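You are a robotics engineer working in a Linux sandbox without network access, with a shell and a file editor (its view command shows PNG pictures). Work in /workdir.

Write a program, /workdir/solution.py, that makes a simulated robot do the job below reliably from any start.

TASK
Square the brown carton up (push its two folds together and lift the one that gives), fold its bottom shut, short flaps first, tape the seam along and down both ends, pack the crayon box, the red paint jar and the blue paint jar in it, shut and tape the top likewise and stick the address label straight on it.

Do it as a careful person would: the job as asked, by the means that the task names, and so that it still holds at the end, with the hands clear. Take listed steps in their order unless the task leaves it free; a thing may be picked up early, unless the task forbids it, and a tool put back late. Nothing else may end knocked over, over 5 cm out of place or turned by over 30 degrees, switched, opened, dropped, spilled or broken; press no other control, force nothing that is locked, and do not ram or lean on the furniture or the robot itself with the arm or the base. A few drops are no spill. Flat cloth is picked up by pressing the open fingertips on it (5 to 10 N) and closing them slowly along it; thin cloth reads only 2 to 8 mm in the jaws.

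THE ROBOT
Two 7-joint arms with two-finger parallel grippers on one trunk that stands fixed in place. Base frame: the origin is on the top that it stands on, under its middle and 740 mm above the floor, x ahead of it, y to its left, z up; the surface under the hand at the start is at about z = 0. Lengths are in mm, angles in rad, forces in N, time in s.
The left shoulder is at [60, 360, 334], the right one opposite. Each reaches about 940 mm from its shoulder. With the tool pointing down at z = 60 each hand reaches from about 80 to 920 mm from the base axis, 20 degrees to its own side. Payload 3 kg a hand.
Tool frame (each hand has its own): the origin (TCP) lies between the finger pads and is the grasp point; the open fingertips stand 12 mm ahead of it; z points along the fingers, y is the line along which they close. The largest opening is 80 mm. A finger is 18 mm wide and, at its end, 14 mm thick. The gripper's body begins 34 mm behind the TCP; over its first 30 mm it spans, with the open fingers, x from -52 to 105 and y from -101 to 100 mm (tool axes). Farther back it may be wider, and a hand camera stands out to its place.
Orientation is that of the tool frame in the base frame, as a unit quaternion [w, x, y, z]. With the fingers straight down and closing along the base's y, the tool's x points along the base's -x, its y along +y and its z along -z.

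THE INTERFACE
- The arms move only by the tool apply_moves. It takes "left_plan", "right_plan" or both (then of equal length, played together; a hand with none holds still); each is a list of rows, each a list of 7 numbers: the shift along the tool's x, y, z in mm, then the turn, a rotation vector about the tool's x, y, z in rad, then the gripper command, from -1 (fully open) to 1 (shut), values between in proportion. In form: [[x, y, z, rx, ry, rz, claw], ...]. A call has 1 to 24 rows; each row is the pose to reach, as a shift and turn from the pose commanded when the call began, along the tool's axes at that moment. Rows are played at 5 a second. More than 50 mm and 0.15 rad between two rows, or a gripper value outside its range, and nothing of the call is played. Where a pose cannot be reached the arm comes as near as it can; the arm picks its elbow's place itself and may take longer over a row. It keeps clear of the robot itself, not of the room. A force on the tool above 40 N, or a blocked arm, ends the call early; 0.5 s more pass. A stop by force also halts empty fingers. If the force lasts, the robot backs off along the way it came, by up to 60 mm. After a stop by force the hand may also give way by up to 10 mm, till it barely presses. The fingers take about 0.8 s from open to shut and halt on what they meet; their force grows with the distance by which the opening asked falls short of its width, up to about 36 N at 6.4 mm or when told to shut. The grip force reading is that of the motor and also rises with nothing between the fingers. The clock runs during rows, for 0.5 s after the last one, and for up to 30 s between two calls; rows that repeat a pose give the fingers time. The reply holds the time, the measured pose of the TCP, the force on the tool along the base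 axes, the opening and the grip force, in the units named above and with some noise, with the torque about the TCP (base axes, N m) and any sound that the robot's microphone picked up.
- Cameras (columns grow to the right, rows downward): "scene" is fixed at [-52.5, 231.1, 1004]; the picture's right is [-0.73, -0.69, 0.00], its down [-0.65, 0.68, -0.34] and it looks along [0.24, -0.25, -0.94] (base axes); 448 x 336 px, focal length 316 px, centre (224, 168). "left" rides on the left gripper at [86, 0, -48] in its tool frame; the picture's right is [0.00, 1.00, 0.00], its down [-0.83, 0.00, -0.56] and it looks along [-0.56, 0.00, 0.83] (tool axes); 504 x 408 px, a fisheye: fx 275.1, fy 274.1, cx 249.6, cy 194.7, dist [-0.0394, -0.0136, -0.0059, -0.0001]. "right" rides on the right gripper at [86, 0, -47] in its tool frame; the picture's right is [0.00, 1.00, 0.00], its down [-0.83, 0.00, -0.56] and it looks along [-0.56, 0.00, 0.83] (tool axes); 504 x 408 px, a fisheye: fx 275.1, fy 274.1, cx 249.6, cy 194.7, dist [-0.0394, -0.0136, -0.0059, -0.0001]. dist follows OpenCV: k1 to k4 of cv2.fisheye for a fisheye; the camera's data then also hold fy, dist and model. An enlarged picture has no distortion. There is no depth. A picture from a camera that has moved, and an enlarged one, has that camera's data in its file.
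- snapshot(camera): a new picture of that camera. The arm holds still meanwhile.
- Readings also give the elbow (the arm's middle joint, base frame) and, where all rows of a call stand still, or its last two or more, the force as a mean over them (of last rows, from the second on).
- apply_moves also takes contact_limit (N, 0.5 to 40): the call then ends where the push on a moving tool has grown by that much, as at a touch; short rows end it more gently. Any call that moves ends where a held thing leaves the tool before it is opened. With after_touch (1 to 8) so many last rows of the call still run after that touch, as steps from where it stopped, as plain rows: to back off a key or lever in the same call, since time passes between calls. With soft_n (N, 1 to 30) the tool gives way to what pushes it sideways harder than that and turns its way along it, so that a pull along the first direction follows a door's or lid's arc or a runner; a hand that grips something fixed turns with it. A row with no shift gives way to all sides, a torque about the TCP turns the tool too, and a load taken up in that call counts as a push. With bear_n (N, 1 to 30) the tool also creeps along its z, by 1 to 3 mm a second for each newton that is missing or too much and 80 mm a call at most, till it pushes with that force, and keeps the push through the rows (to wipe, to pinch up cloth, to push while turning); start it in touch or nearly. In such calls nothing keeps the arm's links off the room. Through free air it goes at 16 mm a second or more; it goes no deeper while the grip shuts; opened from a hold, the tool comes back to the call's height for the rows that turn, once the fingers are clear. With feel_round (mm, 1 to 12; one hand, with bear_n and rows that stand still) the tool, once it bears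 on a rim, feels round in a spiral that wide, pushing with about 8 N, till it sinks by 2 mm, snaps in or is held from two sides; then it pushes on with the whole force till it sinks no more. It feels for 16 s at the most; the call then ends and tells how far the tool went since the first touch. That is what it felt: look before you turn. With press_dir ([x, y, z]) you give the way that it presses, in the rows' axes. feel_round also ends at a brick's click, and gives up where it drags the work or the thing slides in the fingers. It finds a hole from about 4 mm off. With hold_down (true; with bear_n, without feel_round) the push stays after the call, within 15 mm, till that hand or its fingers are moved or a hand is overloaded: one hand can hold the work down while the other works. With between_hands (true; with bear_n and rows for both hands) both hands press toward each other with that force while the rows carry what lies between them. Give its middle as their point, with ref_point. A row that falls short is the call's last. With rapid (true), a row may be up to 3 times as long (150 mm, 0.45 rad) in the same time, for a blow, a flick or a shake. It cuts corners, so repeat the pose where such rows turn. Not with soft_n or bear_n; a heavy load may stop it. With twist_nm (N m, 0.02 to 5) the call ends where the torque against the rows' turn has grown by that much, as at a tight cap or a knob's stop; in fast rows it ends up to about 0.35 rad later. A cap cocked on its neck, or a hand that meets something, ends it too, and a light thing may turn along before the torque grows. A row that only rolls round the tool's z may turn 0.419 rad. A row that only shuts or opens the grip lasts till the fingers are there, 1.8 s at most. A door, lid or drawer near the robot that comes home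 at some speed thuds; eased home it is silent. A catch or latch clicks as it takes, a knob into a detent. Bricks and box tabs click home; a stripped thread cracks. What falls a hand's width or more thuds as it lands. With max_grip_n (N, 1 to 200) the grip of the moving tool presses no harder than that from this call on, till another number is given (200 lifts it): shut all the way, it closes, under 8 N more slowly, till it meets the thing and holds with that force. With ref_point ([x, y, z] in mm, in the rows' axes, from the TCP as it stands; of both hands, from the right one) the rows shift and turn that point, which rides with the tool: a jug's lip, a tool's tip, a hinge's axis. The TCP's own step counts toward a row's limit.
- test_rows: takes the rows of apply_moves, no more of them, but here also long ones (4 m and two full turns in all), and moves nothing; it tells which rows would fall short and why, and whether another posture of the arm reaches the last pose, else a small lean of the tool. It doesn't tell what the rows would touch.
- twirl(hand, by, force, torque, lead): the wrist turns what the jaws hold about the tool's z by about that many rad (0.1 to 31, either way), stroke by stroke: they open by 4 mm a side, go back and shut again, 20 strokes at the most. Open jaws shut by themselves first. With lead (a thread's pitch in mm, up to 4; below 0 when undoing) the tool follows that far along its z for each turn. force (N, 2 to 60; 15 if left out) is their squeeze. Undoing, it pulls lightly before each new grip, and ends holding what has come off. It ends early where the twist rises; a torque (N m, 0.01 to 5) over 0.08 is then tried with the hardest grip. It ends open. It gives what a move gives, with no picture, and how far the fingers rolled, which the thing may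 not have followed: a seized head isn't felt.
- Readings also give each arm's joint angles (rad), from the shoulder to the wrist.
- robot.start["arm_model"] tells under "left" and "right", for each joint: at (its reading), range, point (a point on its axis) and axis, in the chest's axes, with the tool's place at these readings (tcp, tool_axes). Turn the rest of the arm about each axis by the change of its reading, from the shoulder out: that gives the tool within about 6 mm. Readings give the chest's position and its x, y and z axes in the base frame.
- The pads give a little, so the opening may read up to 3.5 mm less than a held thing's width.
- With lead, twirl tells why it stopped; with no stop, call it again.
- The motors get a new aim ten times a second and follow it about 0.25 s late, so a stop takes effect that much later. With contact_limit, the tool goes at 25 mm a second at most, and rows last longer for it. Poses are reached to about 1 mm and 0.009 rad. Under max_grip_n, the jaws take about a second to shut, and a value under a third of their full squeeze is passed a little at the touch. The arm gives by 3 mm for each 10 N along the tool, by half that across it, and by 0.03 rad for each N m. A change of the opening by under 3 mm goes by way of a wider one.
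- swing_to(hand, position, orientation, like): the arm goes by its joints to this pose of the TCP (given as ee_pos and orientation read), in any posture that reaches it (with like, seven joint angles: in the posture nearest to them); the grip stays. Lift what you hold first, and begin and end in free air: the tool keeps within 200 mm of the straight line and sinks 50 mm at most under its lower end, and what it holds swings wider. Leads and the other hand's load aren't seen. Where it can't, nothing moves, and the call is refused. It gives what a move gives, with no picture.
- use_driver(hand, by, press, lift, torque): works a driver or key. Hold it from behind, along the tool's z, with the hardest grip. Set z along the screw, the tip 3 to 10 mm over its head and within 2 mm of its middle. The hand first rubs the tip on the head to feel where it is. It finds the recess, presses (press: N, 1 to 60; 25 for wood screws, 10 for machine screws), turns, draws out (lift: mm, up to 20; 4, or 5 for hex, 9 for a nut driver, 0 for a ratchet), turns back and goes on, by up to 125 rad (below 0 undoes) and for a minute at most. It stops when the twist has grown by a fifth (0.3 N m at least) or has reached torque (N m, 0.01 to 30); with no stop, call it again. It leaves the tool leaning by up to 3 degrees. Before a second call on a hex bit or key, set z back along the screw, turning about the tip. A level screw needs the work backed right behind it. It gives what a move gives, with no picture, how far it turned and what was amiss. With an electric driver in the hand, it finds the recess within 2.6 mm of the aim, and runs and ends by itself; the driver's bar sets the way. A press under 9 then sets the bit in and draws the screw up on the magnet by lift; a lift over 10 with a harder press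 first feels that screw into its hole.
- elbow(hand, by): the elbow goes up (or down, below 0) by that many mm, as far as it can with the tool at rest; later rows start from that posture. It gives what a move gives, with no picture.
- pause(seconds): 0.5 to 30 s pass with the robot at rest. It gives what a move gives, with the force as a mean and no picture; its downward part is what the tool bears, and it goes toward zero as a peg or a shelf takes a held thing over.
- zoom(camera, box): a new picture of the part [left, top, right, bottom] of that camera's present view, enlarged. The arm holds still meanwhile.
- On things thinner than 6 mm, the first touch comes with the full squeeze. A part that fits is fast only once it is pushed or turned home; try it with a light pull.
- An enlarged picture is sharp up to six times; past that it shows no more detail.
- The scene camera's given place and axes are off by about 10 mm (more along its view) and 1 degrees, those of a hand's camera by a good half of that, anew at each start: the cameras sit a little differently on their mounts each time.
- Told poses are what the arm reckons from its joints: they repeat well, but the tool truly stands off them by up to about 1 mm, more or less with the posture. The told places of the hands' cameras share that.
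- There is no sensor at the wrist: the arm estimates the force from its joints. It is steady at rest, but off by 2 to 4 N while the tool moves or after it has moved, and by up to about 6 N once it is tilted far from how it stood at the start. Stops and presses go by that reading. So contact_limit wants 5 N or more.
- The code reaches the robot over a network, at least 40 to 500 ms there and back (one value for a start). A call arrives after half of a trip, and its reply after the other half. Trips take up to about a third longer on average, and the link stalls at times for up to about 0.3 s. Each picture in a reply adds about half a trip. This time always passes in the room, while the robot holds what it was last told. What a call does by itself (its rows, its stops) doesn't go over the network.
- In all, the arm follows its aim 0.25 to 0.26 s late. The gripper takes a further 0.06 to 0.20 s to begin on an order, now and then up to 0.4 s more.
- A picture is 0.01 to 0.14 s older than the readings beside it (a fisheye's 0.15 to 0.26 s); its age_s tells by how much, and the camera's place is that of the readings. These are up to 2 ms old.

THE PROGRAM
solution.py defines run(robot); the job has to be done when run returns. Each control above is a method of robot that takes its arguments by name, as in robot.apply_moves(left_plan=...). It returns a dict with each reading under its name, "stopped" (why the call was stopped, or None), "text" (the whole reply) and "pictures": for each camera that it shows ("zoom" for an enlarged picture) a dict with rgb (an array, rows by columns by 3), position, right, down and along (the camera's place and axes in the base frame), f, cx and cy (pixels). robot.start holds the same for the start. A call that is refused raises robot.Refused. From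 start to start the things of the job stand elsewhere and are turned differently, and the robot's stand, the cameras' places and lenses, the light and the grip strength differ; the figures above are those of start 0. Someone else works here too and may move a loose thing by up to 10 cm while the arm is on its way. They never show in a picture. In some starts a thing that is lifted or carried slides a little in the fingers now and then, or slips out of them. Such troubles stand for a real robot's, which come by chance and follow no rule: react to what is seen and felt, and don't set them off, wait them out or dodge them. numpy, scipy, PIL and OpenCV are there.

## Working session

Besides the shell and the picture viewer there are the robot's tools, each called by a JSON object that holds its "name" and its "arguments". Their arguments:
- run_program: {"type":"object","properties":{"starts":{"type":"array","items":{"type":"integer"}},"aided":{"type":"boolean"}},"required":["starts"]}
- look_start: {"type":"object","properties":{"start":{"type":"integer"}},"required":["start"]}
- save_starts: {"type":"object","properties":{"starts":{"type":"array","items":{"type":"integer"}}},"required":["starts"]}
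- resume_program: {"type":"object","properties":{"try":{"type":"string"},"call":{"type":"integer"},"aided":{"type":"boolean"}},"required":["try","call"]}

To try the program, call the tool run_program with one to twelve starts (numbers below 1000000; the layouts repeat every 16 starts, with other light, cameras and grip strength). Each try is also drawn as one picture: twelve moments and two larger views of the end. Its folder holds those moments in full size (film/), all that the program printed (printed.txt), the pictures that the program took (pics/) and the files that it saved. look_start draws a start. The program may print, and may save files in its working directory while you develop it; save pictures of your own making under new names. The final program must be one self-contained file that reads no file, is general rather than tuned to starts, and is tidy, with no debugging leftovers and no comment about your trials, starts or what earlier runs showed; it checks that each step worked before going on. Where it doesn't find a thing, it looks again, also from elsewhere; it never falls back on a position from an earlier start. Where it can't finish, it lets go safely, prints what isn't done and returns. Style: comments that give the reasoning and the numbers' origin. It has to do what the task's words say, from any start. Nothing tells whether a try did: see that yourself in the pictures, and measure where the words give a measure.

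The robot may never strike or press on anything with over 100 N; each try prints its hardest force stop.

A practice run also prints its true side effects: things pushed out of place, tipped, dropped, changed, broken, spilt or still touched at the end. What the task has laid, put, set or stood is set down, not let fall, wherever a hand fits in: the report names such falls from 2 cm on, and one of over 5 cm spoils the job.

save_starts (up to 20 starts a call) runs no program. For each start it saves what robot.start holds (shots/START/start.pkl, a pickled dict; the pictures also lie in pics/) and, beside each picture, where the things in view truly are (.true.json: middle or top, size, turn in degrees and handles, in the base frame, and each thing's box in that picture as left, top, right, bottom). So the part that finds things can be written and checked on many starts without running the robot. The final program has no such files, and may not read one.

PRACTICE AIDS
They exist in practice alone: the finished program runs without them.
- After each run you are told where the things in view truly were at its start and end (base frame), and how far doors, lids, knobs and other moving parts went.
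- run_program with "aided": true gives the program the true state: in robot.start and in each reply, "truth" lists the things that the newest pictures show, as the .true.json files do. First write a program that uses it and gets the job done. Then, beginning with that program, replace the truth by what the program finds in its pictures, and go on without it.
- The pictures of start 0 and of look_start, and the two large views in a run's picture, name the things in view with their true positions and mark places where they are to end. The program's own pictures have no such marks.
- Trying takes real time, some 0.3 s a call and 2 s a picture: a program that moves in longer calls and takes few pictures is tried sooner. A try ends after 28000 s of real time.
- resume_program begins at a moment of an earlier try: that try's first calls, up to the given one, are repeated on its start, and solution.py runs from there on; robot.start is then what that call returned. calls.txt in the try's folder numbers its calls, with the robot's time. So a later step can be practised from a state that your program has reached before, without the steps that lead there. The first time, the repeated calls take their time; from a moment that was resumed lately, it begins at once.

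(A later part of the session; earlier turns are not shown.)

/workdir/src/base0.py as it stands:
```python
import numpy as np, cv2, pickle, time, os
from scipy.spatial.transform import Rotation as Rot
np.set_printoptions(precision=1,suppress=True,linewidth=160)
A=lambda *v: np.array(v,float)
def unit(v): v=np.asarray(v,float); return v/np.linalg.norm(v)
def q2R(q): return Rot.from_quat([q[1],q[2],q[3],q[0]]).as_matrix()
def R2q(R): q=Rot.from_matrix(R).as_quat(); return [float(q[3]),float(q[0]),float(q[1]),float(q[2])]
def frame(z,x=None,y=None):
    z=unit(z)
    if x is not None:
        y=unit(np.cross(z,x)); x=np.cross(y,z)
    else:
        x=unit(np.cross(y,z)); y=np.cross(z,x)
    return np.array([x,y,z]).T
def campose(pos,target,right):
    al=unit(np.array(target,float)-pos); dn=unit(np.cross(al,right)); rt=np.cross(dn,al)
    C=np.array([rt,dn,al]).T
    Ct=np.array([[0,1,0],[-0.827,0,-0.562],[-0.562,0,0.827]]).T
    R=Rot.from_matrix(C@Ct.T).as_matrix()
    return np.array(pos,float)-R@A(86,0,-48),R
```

{"name": "run_program", "arguments": {"starts": [0], "aided": true}}

```text
start 0: the program ran to its end; ended at 16 s after 25 calls; force stops 0; side effects: none; picture: runs/003_start0/film.png
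truly, at the start (base frame, mm): crayon box middle [363.0, 158.0, 17.0], turned -40.0 degrees; brown carton inside top [73.0, -164.0, 74.0], turned -107.0 degrees; paint jar middle [389.0, 252.0, 26.0], turned -43.0 degrees; paint jar middle [455.0, 191.0, 26.0], turned -43.0 degrees; address label middle [39.0, 128.0, 75.0], turned -76.0 degrees; carton leaflet middle [514.0, -173.0, 133.0], turned -93.0 degrees; goods board middle [392.0, 188.0, 3.0], turned -43.0 degrees; brown carton left top flap middle [198.0, -171.0, 8.0], turned to 0.0 degrees (shut 90.0, open 0.0); brown carton front top flap middle [193.0, -201.0, 2.0], turned to 0.0 degrees (shut 90.0, open 0.0); brown carton back top flap middle [152.0, -335.0, 11.0], turned to 0.0 degrees (shut 90.0, open 0.0); purple painting shirt middle [370.0, 541.0, 6.0], its own corners (two of the hem, then the upper outer ends) [[203.0, 310.0, 8.0], [536.0, 310.0, 3.0], [621.0, 655.0, 3.0], [118.0, 655.0, 8.0]], the middle of its top edge [370.0, 744.0, 6.0], 100% lying open
truly, at the end (base frame, mm): brown carton middle [113.0, -176.0, 2.0], turned -107.0 degrees; crayon box middle [363.0, 158.0, 17.0], turned -40.0 degrees; brown carton inside top [73.0, -164.0, 74.0], turned -107.0 degrees; paint jar middle [455.0, 191.0, 26.0], turned -43.0 degrees; address label middle [39.0, 128.0, 75.0], turned -76.0 degrees; label feeder middle [76.0, 137.0, 38.0], turned -76.0 degrees; red tape gun middle [166.0, -524.0, 29.0], turned 11.0 degrees; goods board middle [392.0, 188.0, 3.0], turned -43.0 degrees; brown carton left bottom flap middle [46.0, -124.0, 8.0], turned to 0.0 degrees (shut 90.0, open 0.0); brown carton left wall middle [122.0, -147.0, 8.0], turned to 2.0 degrees (shut 90.0, open 0.0); brown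 carton back top flap middle [152.0, -335.0, 11.0], turned to 0.0 degrees (shut 90.0, open 0.0); brown carton front bottom flap middle [33.0, -151.0, 2.0], turned to 0.0 degrees (shut 90.0, open 0.0); brown carton left top flap middle [198.0, -171.0, 8.0], turned to 0.0 degrees (shut 90.0, open 0.0); brown carton back wall middle [72.0, -310.0, 11.0], turned to 178.0 degrees (shut 90.0, open 0.0); brown carton front top flap middle [193.0, -201.0, 2.0], turned to 0.0 degrees (shut 90.0, open 0.0); pink rag middle [259.0, -897.0, 18.0], its own corners [[256.0, -933.0, 1.0], [303.0, -817.0, 3.0], [286.0, -844.0, 25.0], [194.0, -1008.0, 1.0]], 29% lying open
truly, parts that move: brown carton left top flap turns from 90 (shut) to 0 (open) degrees: 0 at the start, 0 to 0 on the way, 0 at the end; brown carton front top flap turns from 90 (shut) to 0 (open) degrees: 0 at the start, 0 to 0 on the way, 0 at the end; brown carton back top flap turns from 90 (shut) to 0 (open) degrees: 0 at the start, 0 to 0 on the way, 0 at the end; brown carton left wall turns from 90 (shut) to 0 (open) degrees: 2 at the start, 2 to 2 on the way, 2 at the end; brown carton left bottom flap turns from 90 (shut) to 0 (open) degrees: 0 at the start, 0 to 0 on the way, 0 at the end; brown carton front bottom flap turns from 90 (shut) to 0 (open) degrees: 0 at the start, 0 to 0 on the way, 0 at the end; brown carton back wall turns from 90 (shut) to 0 (open) degrees: 178 at the start, 178 to 178 on the way, 178 at the end; brown carton back bottom flap turns from 90 (shut) to 0 (open) degrees: 0 at the start, 0 to 0 on the way, 0 at the end
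ht_joint angles: [-0.234, -0.398, 0.508, 2.262, 0.202, 1.237, 0.171]
right_elbow: [15.1, -308.1, 653.1]
left joints allow a turn about the tool's z of: [4.014, -1.92]
right joints allow a turn about the tool's z of: [2.618, -4.014]
chest position: [-0.1, -0.0, 333.9]
chest axes: [[1.0, 0.0, -0.0001], [0.0, 1.0, 0.0], [0.0001, 0.0, 1.0]] dict_keys([])
(230, -170, 400) [ 324.  -170.   370.7] 2.8 None [0.276, -0.92, 0.356, 2.751, 0.201, 1.1, 0.452]
{'position': array([ 231.3, -170.1,  398.2]), 'right': array([0., 1., 0.]), 'down': array([ 0.7, -0. ,  0.7]), 'along': array([ 0.7, -0. , -0.7]), 'f': 377.3, 'cx': 250.9, 'cy': 331.9, 'age_s': 0.213, 'rgb': (504, 504, 3)}
(200, -150, 400) [ 223.9 -160.7  305. ] 4.7 None [0.803, -0.396, -0.197, 2.573, 0.302, 1.698, 0.599]
(300, -150, 250) [ 284.4 -176.7  156.5] 6.9 None [0.496, 0.38, 0.01, 2.26, 0.232, 1.768, 0.37]
{'position': array([ 300.6, -151.1,  248.8]), 'right': array([-0.2,  1. , -0.2]), 'down': array([ 0.8,  0. , -0.6]), 'along': array([-0.6, -0.3, -0.8]), 'f': 507.5, 'cx': 250.8, 'cy': 251.0, 'age_s': 0.218, 'rgb': (504, 504, 3)}
(330, -330, 200) [ 309.5 -330.   103.7] 8.6 None [0.129, 0.461, -0.059, 2.334, 0.079, 1.623, 0.0]
{'position': array([ 330.1, -330.3,  198.4]), 'right': array([ 0.,  1., -0.]), 'down': array([ 0.8, -0. , -0.6]), 'along': array([-0.6, -0. , -0.8]), 'f': 507.5, 'cx': 250.8, 'cy': 251.0, 'age_s': 0.203, 'rgb': (504, 504, 3)}
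(330, -500, 300) [ 327.8 -510.3  202.1] 10.3 None [-0.017, 0.162, -0.257, 2.353, -0.319, 1.679, -0.14]
{'position': array([ 330.3, -500.7,  298.6]), 'right': array([-0.1,  1. , -0.1]), 'down': array([ 0.9,  0. , -0.5]), 'along': array([-0.5, -0.1, -0.9]), 'f': 507.5, 'cx': 250.8, 'cy': 251.0, 'age_s': 0.205, 'rgb': (504, 504, 3)}
(200, -560, 330) [ 236.  -554.7  238.5] 12.3 None [-0.494, -0.363, -0.103, 2.7, -0.351, 1.442, -0.436]
{'position': array([ 200.6, -559.9,  328.8]), 'right': array([0. , 1. , 0.1]), 'down': array([ 1. ,  0. , -0.1]), 'along': array([-0.1,  0.1, -1. ]), 'f': 507.5, 'cx': 250.8, 'cy': 251.0, 'age_s': 0.199, 'rgb': (504, 504, 3)}
(250, 150, 400) [260.6 139.8 302.6] 14.2 None [0.579, -0.23, -0.094, 2.473, 0.476, 1.735, 0.342]
(150, 150, 250) [142.  140.9 152.3] 15.6 None [0.66, 0.024, 0.003, 2.772, 0.693, 1.414, 0.14]
{'position': array([150.3, 150. , 249.7]), 'right': array([-0.1,  1. , -0.1]), 'down': array([ 0.9,  0. , -0.5]), 'along': array([-0.5, -0.1, -0.8]), 'f': 507.5, 'cx': 250.8, 'cy': 251.0, 'age_s': 0.205, 'rgb': (504, 504, 3)}
```

```bash
cd /workdir; ls runs/003_start0 runs/003_start0/*/; head -30 runs/003_start0/printed.txt | cut -c1-300; head -5 runs/003_start0/calls.txt | cut -c1-300; cat > mont.py <<'E'
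import sys,cv2,numpy as np,glob,os
# mont.py out cols scale files...
out,cols,sc=sys.argv[1],int(sys.argv[2]),float(sys.argv[3])
ims=[]
for f in sys.argv[4:]:
    im=cv2.imread(f); im=cv2.resize(im,None,fx=sc,fy=sc,interpolation=cv2.INTER_CUBIC if sc>1 else cv2.INTER_AREA)
    cv2.putText(im,os.path.basename(f)[:-4],(4,14),0,0.45,(0,255,255),1); ims.append(im)
h=max(i.shape[0] for i in ims); w=max(i.shape[1] for i in ims)
rows=(len(ims)+cols-1)//cols
M=np.zeros((rows*h,cols*w,3),np.uint8)
for k,i in enumerate(ims): M[k//cols*h:k//cols*h+i.shape[0],k%cols*w:k%cols*w+i.shape[1]]=i
cv2.imwrite(out,M)
E
python3 mont.py v/m.png 4 1 $(ls runs/003_start0/pics/*.png | grep -v /000_)
```

```text
runs/003_start0:
calls.txt
film
film.png
pics
printed.txt
solution.py

runs/003_start0/film/:
00_0s.png
01_0s.png
02_7s.png
03_7s.png
04_7s.png
05_12s.png
06_12s.png
07_16s.png
08_16s.png
09_16s.png
10_16s.png
11_16s.png

runs/003_start0/pics/:
000_left.json
000_left.png
000_right.json
000_right.png
000_scene.json
000_scene.png
003_right.json
003_right.png
004_zoom.json
004_zoom.png
006_right.json
006_right.png
009_right.json
009_right.png
010_zoom.json
010_zoom.png
012_right.json
012_right.png
013_zoom.json
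013_zoom.png
015_right.json
015_right.png
016_zoom.json
016_zoom.png
019_right.json
019_right.png
020_zoom.json
020_zoom.png
022_left.json
022_left.png
024_left.json
024_left.png
025_zoom.json
025_zoom.png
026_scene.json
026_scene.png
027_zoom.json
027_zoom.png
/workdir/runs/003_start0 ['.link', 'solution.py', 'printed.txt', 'pics']
['Refused', 'start']
t: 1.2
left_ee_pos: [510.3, 208.2, 392.5]
left_orientation: [0.001, 0.0, 1.0, 0.0]
left_ft_force: [2.3, -1.9, -0.3]
left_moment: [0.25, 0.32, -0.02]
left_grip_width: 80.2
left_finger_force: 0.0
left_joint angles: [0.047, -0.267, 0.253, 2.196, 0.07, 1.204, 0.269]
left_elbow: [53.1, 340.2, 660.0]
right_ee_pos: [482.4, -209.4, 397.5]
right_orientation: [0.0, -0.001, 1.0, 0.001]
right_ft_force: [-0.2, -1.8, -1.5]
right_moment: [0.14, 0.09, 0.03]
right_grip_width: 80.2
right_finger_force: 0.1
right_joint angles: [-0.234, -0.398, 0.508, 2.262, 0.202, 1.237, 0.171]
right_elbow: [15.1, -308.1, 653.1]
left joints allow a turn about the tool's z of: [4.014, -1.92]
right joints allow a turn about the tool's z of: [2.618, -4.014]
chest position: [-0.1, -0.0, 333.9]
chest axes: [[1.0, 0.0, -0.0001], [0.0, 1.0, 0.0], [0.0001, 0.0, 1.0]] dict_keys([])
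(230, -170, 400) [ 324.  -170.   370.7] 2.8 None [0.276, -0.92, 0.356, 2.751, 0.201, 1.1, 0.452]
{'position': array([ 231.3, -170.1,  398.2]), 'right': array([0., 1., 0.]), 'down': array([ 0.7, -0. ,  0.7]), 'along': array([ 0.7, -0. , -0.7]), 'f': 377.3, 'cx': 250.9, 'cy': 331.9, 'age_s': 0.213, 'rgb': (504, 504, 3)}
(200, -150, 400) [ 223.9 -160.7  305. ] 4.7 None [0.803, -0.396, -0.197, 2.573, 0.302, 1.698, 0.599]
(300, -150, 250) [ 284.4 -176.7  156.5] 6.9 None [0.496, 0.38, 0.01, 2.26, 0.232, 1.768, 0.37]
{'position': array([ 300.6, -151.1,  248.8]), 'right': array([-0.2,  1. , -0.2]), 'down': array([ 0.8,  0. , -0.6]), 'along': array([-0.6, -0.3, -0.8]), 'f': 507.5, 'cx': 250.8, 'cy': 251.0, 'age_s': 0.218, 'rgb': (504, 504, 3)}
(330, -330, 200) [ 309.5 -330.   103.7] 8.6 None [0.129, 0.461, -0.059, 2.334, 0.079, 1.623, 0.0]
{'position': array([ 330.1, -330.3,  198.4]), 'right': array([ 0.,  1., -0.]), 'down': array([ 0.8, -0. , -0.6]), 'along': array([-0.6, -0. , -0.8]), 'f': 507.5, 'cx': 250.8, 'cy': 251.0, 'age_s': 0.203, 'rgb': (504, 504, 3)}
1 1.2 s apply_moves
2 2.8 s swing_to
3 2.9 s snapshot
4 3.0 s zoom
5 4.7 s swing_to
```

View /workdir/v/m.png

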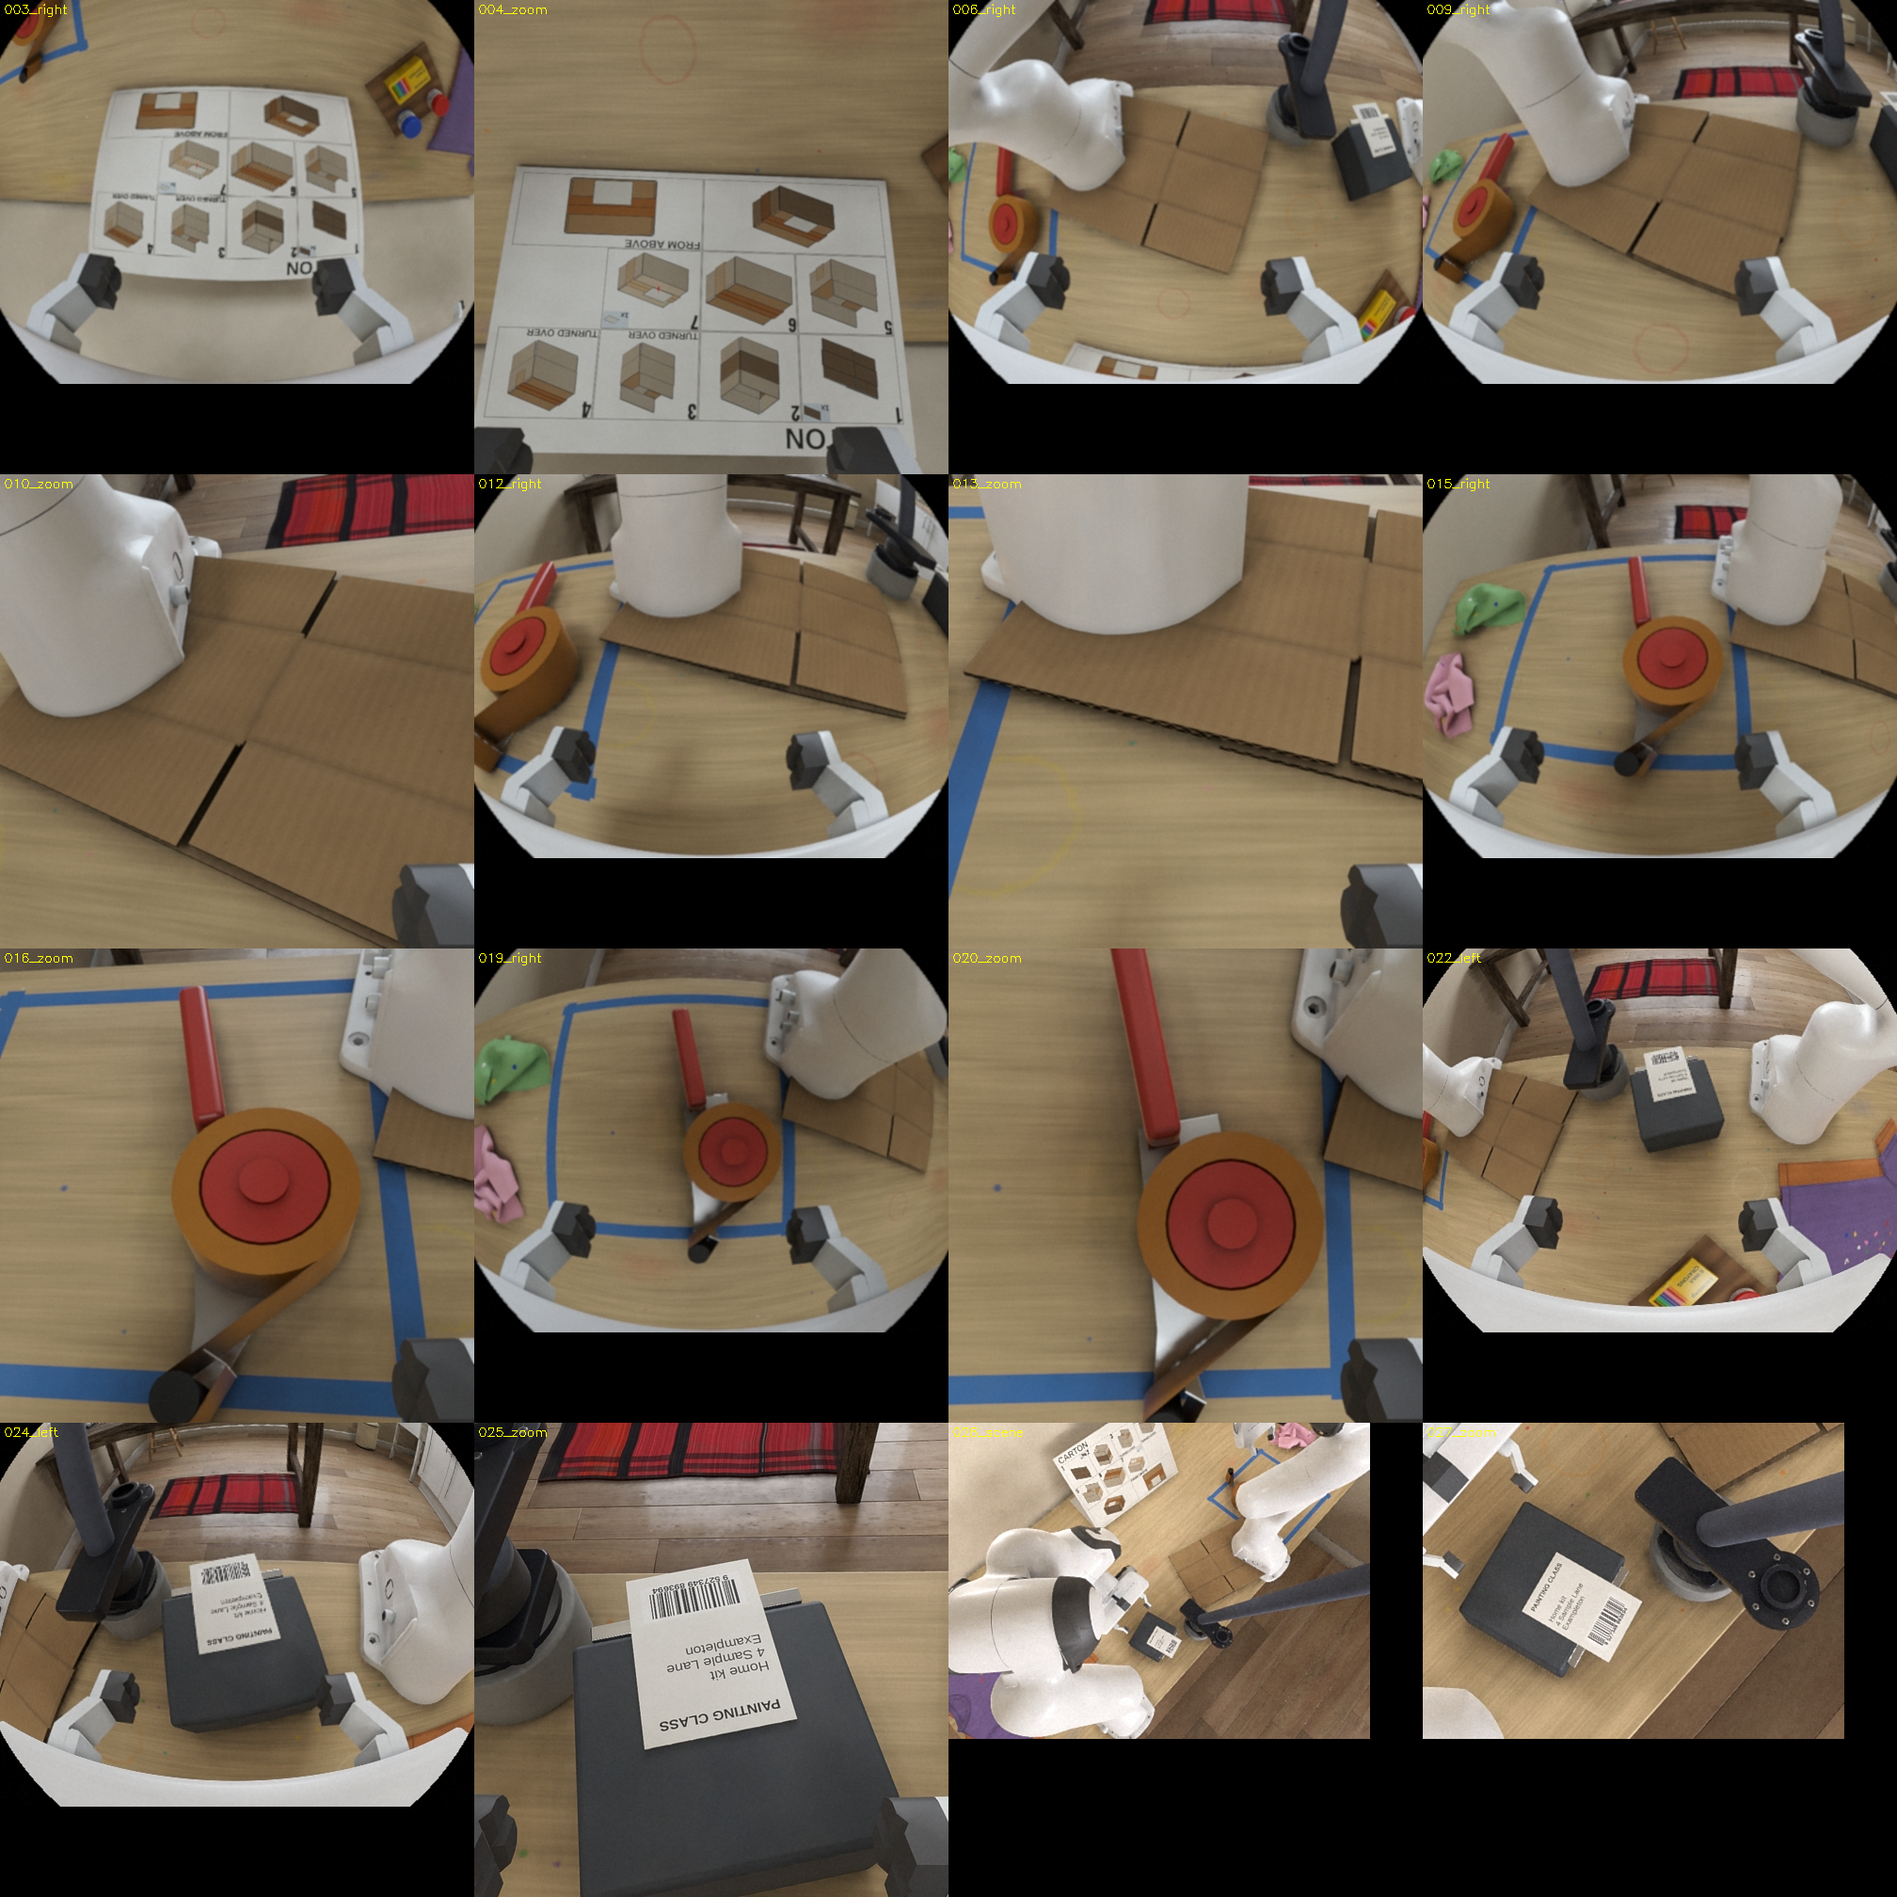

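View /workdir/runs/003_start0/film.png

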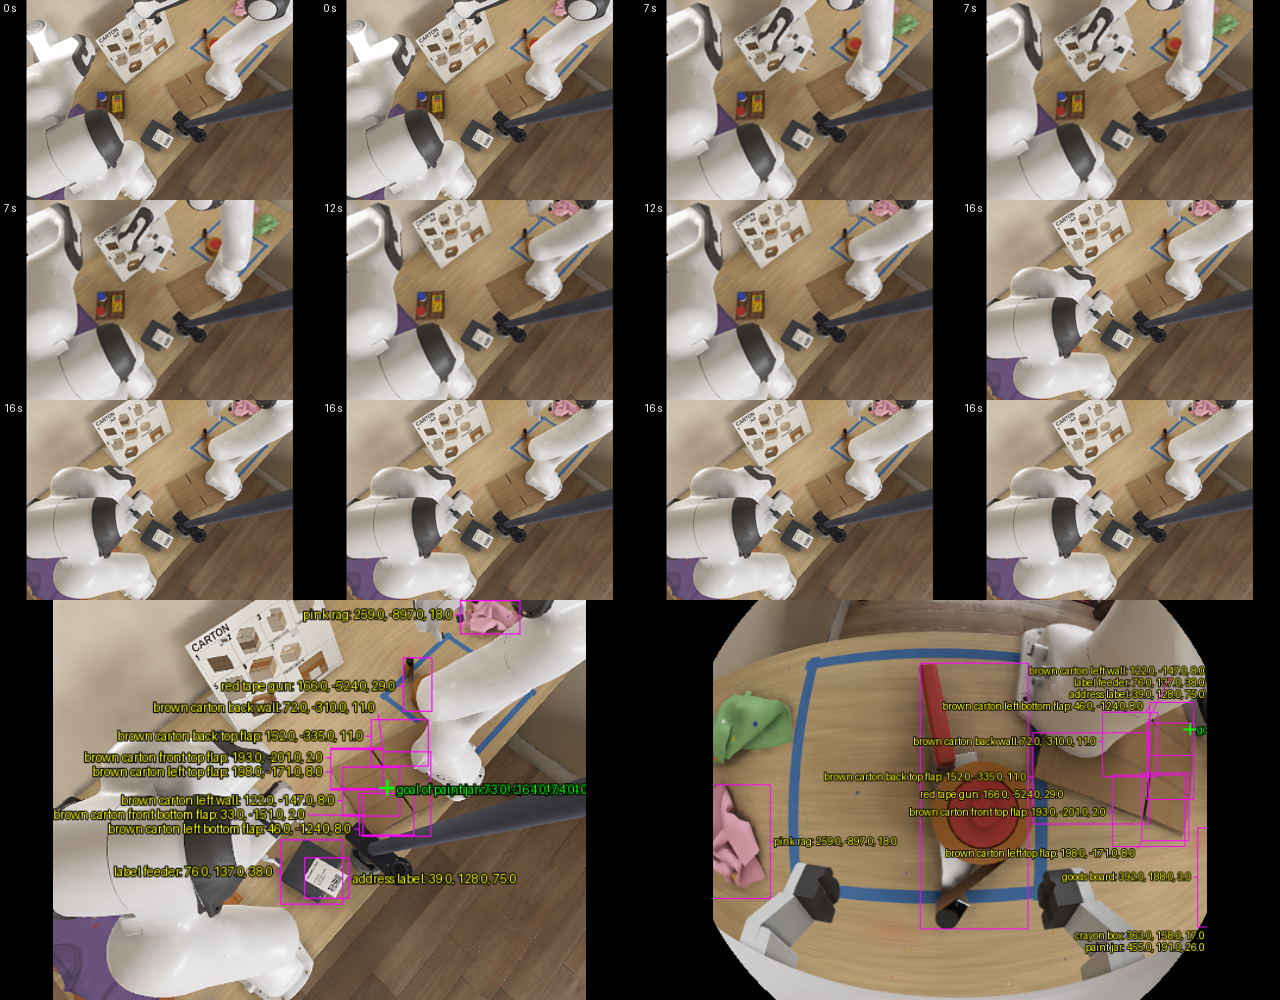

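```bash
cd /workdir; cat src/base0.py > solution.py; cat >> solution.py <<'E'
def run(robot):
    seen={}
    def look(h,pos,tg,right,zoom=None,snap=False):
        p,R=campose(A(*pos),tg,right)
        try:
            r=robot.swing_to(hand=h,position=list(map(float,p)),orientation=R2q(R))
        except robot.Refused as e:
            print('refused',pos,e); return
        print(pos,r['stopped'])
        if snap: r=robot.snapshot(camera=h)
        for z in zoom or []:
            r=robot.zoom(camera=h,box=z)
            for t in r['truth']: seen[t['name']]=t
    r=robot.apply_moves(left_plan=[[0,0,-40*i,0,0,0,-1] for i in (1,2,3)],right_plan=[[0,0,-40*i,0,0,0,-1] for i in (1,2,3)])
    B=lambda x,y,s:[x-s,y-s,x+s,y+s]
    look('right',(230,-170,400),(540,-170,160),(0,1,0),[B(180,170,85),B(320,170,85)])
    look('right',(300,-530,250),(290,-530,0),(0,1,0),[B(250,195,70)])
    look('right',(420,-530,220),(290,-530,30),(0,1,0),[B(250,195,70)])
    look('right',(300,-680,200),(290,-530,30),(1,0,0),[B(250,195,70),B(170,195,130)])
    look('right',(310,-380,200),(290,-530,30),(-1,0,0),[B(250,195,70)])
    look('right',(200,-150,400),(110,-200,0),(0,1,0),[B(250,195,170)])
    look('left',(60,140,260),(40,128,70),(0,1,0),[B(250,195,120)])
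    # look at other gripper
    robot.swing_to(hand='left',position=[330,80,300],orientation=R2q(frame((0,0,-1),x=(-1,0,0))))
    look('right',(330,-200,340),(330,80,350),(-1,0,0),[B(250,195,130),B(250,235,50)])
    robot.swing_to(hand='left',position=[330,80,300],orientation=R2q(frame((0,0,-1),x=(0,1,0))))
    robot.zoom(camera='right',box=B(250,195,130)); robot.zoom(camera='right',box=B(250,225,70))
    robot.apply_moves(left_plan=[[0,0,0,0,0,0,1]]); robot.zoom(camera='right',box=B(250,235,50))
    import json; json.dump(seen,open('seen.json','w'))
E
```

```text
(no output)
```

{"name": "run_program", "arguments": {"starts": [0], "aided": true}}

```text
start 0: the program ran to its end; ended at 28 s after 26 calls; force stops 0; side effects: none; picture: runs/004_start0/film.png
truly, at the start (base frame, mm): crayon box middle [363.0, 158.0, 17.0], turned -40.0 degrees; brown carton inside top [73.0, -164.0, 74.0], turned -107.0 degrees; paint jar middle [389.0, 252.0, 26.0], turned -43.0 degrees; paint jar middle [455.0, 191.0, 26.0], turned -43.0 degrees; address label middle [39.0, 128.0, 75.0], turned -76.0 degrees; carton leaflet middle [514.0, -173.0, 133.0], turned -93.0 degrees; goods board middle [392.0, 188.0, 3.0], turned -43.0 degrees; brown carton left top flap middle [198.0, -171.0, 8.0], turned to 0.0 degrees (shut 90.0, open 0.0); brown carton front top flap middle [193.0, -201.0, 2.0], turned to 0.0 degrees (shut 90.0, open 0.0); brown carton back top flap middle [152.0, -335.0, 11.0], turned to 0.0 degrees (shut 90.0, open 0.0); purple painting shirt middle [370.0, 541.0, 6.0], its own corners (two of the hem, then the upper outer ends) [[203.0, 310.0, 8.0], [536.0, 310.0, 3.0], [621.0, 655.0, 3.0], [118.0, 655.0, 8.0]], the middle of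 its top edge [370.0, 744.0, 6.0], 100% lying open
truly, at the end (base frame, mm): crayon box middle [351.0, 176.0, 17.0], turned -42.0 degrees; brown carton inside top [67.0, -166.0, 74.0], turned -105.0 degrees; paint jar middle [381.0, 269.0, 26.0], turned -45.0 degrees; paint jar middle [444.0, 206.0, 26.0], turned -45.0 degrees; address label middle [39.0, 128.0, 75.0], turned -76.0 degrees; carton leaflet middle [447.0, 22.0, 133.0], turned -142.0 degrees; goods board middle [379.0, 212.0, 3.0], turned -44.0 degrees; label feeder middle [76.0, 137.0, 38.0], turned -76.0 degrees; brown carton left top flap middle [192.0, -169.0, 8.0], turned to 0.0 degrees (shut 90.0, open 0.0); brown carton front top flap middle [188.0, -199.0, 2.0], turned to 0.0 degrees (shut 90.0, open 0.0); brown carton left wall middle [115.0, -148.0, 8.0], turned to 2.0 degrees (shut 90.0, open 0.0)
truly, parts that move: brown carton left top flap turns from 90 (shut) to 0 (open) degrees: 0 at the start, 0 to 0 on the way, 0 at the end; brown carton front top flap turns from 90 (shut) to 0 (open) degrees: 0 at the start, 0 to 0 on the way, 0 at the end; brown carton back top flap turns from 90 (shut) to 0 (open) degrees: 0 at the start, 0 to 0 on the way, 0 at the end; brown carton left wall turns from 90 (shut) to 0 (open) degrees: 2 at the start, 2 to 2 on the way, 2 at the end; brown carton back wall turns from 90 (shut) to 0 (open) degrees: 178 at the start, 178 to 178 on the way, 178 at the end; brown carton right top flap turns from 90 (shut) to 0 (open) degrees: -0 at the start, -0 to -0 on the way, -0 at the end; brown carton back bottom flap turns from 90 (shut) to 0 (open) degrees: 0 at the start, 0 to 0 on the way, 0 at the end; brown carton front bottom flap turns from 90 (shut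) to 0 (open) degrees: 0 at the start, 0 to 0 on the way, 0 at the end
(230, -170, 400) None
(300, -530, 250) None
(420, -530, 220) None
(300, -680, 200) None
(310, -380, 200) None
(200, -150, 400) None
(60, 140, 260) None
(330, -200, 340) None
```

```bash
cd /workdir; ls runs/004_start0/pics/*zoom.png | tr '\n' ' '; python3 - <<'E'
import cv2,glob,numpy as np,json
f=sorted(glob.glob('/workdir/runs/004_start0/pics/*zoom.png'))
cv2.imwrite('/workdir/v/l.png',cv2.resize(np.hstack([cv2.imread(x) for x in f[:2]])[::-1,::-1],None,fx=1.6,fy=1.6,interpolation=cv2.INTER_CUBIC))
for k,v in json.load(open('/workdir/runs/004_start0/seen.json')).items():
    if 'feeder' in k or 'tape' in k or 'wall' in k or 'bottom' in k or k=='brown carton' or 'right' in k: v.pop('box',0); print(v)
E
python3 mont.py v/m.png 4 0.95 $(ls runs/004_start0/pics/*zoom.png | tail -n +3)
```

```text
runs/004_start0/pics/003_zoom.png runs/004_start0/pics/004_zoom.png runs/004_start0/pics/007_zoom.png runs/004_start0/pics/009_zoom.png runs/004_start0/pics/011_zoom.png runs/004_start0/pics/012_zoom.png runs/004_start0/pics/015_zoom.png runs/004_start0/pics/017_zoom.png runs/004_start0/pics/020_zoom.png runs/004_start0/pics/024_zoom.png runs/004_start0/pics/025_zoom.png runs/004_start0/pics/027_zoom.png runs/004_start0/pics/028_zoom.png runs/004_start0/pics/030_zoom.png {'name': 'brown carton left wall', 'centre': [115.0, -148.0, 8.0], 'moves': 'turns', 'axis': [-0.96, 0.27, 0.0], 'pivot': [97.0, -216.0, 9.0], 'now': 2.0, 'shut_open': [90.0, 0.0]}
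{'name': 'red tape gun', 'centre': [166.0, -524.0, 29.0], 'size': [307.0, 125.0, 58.0], 'yaw': 11.0, 'tilt': 0, 'foot_top_z': [0.0, 58.0], 'handles': [[78.0, -559.0, 29.0]]}
{'name': 'brown carton back wall', 'centre': [70.0, -312.0, 11.0], 'moves': 'turns', 'axis': [-0.96, 0.27, 0.0], 'pivot': [44.0, -409.0, 9.0], 'now': 178.0, 'shut_open': [90.0, 0.0]}
{'name': 'brown carton right top flap', 'centre': [139.0, -362.0, 4.0], 'handles': [[165.0, -370.0, 4.0]], 'moves': 'turns', 'axis': [-0.3, -0.95, 0.03], 'pivot': [105.0, -352.0, 4.0], 'now': -0.0, 'shut_open': [90.0, 0.0]}
{'name': 'brown carton back bottom flap', 'centre': [-11.0, -290.0, 11.0], 'handles': [[-46.0, -314.0, 11.0]], 'moves': 'turns', 'axis': [-0.27, -0.96, 0.0], 'pivot': [24.0, -299.0, 11.0], 'now': 0.0, 'shut_open': [90.0, 0.0]}
{'name': 'brown carton front bottom flap', 'centre': [26.0, -155.0, 2.0], 'handles': [[9.0, -117.0, 2.0]], 'moves': 'turns', 'axis': [0.27, 0.96, 0.0], 'pivot': [61.0, -164.0, 2.0], 'now': 0.0, 'shut_open': [90.0, 0.0]}
{'name': 'brown carton left bottom flap', 'centre': [38.0, -127.0, 8.0], 'handles': [[6.0, -141.0, 9.0]], 'moves': 'turns', 'axis': [-0.26, -0.96, 0.03], 'pivot': [72.0, -136.0, 8.0], 'now': 0.0, 'shut_open': [90.0, 0.0]}
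{'name': 'brown carton', 'centre': [107.0, -177.0, 2.0], 'size': [200.0, 96.0, 4.0], 'yaw': -105.0, 'tilt': 0, 'foot_top_z': [0.0, 4.0]}
{'name': 'label feeder', 'centre': [76.0, 137.0, 38.0], 'size': [120.0, 118.0, 75.0], 'yaw': -76.0, 'tilt': 0, 'foot_top_z': [0.0, 75.0]}
```

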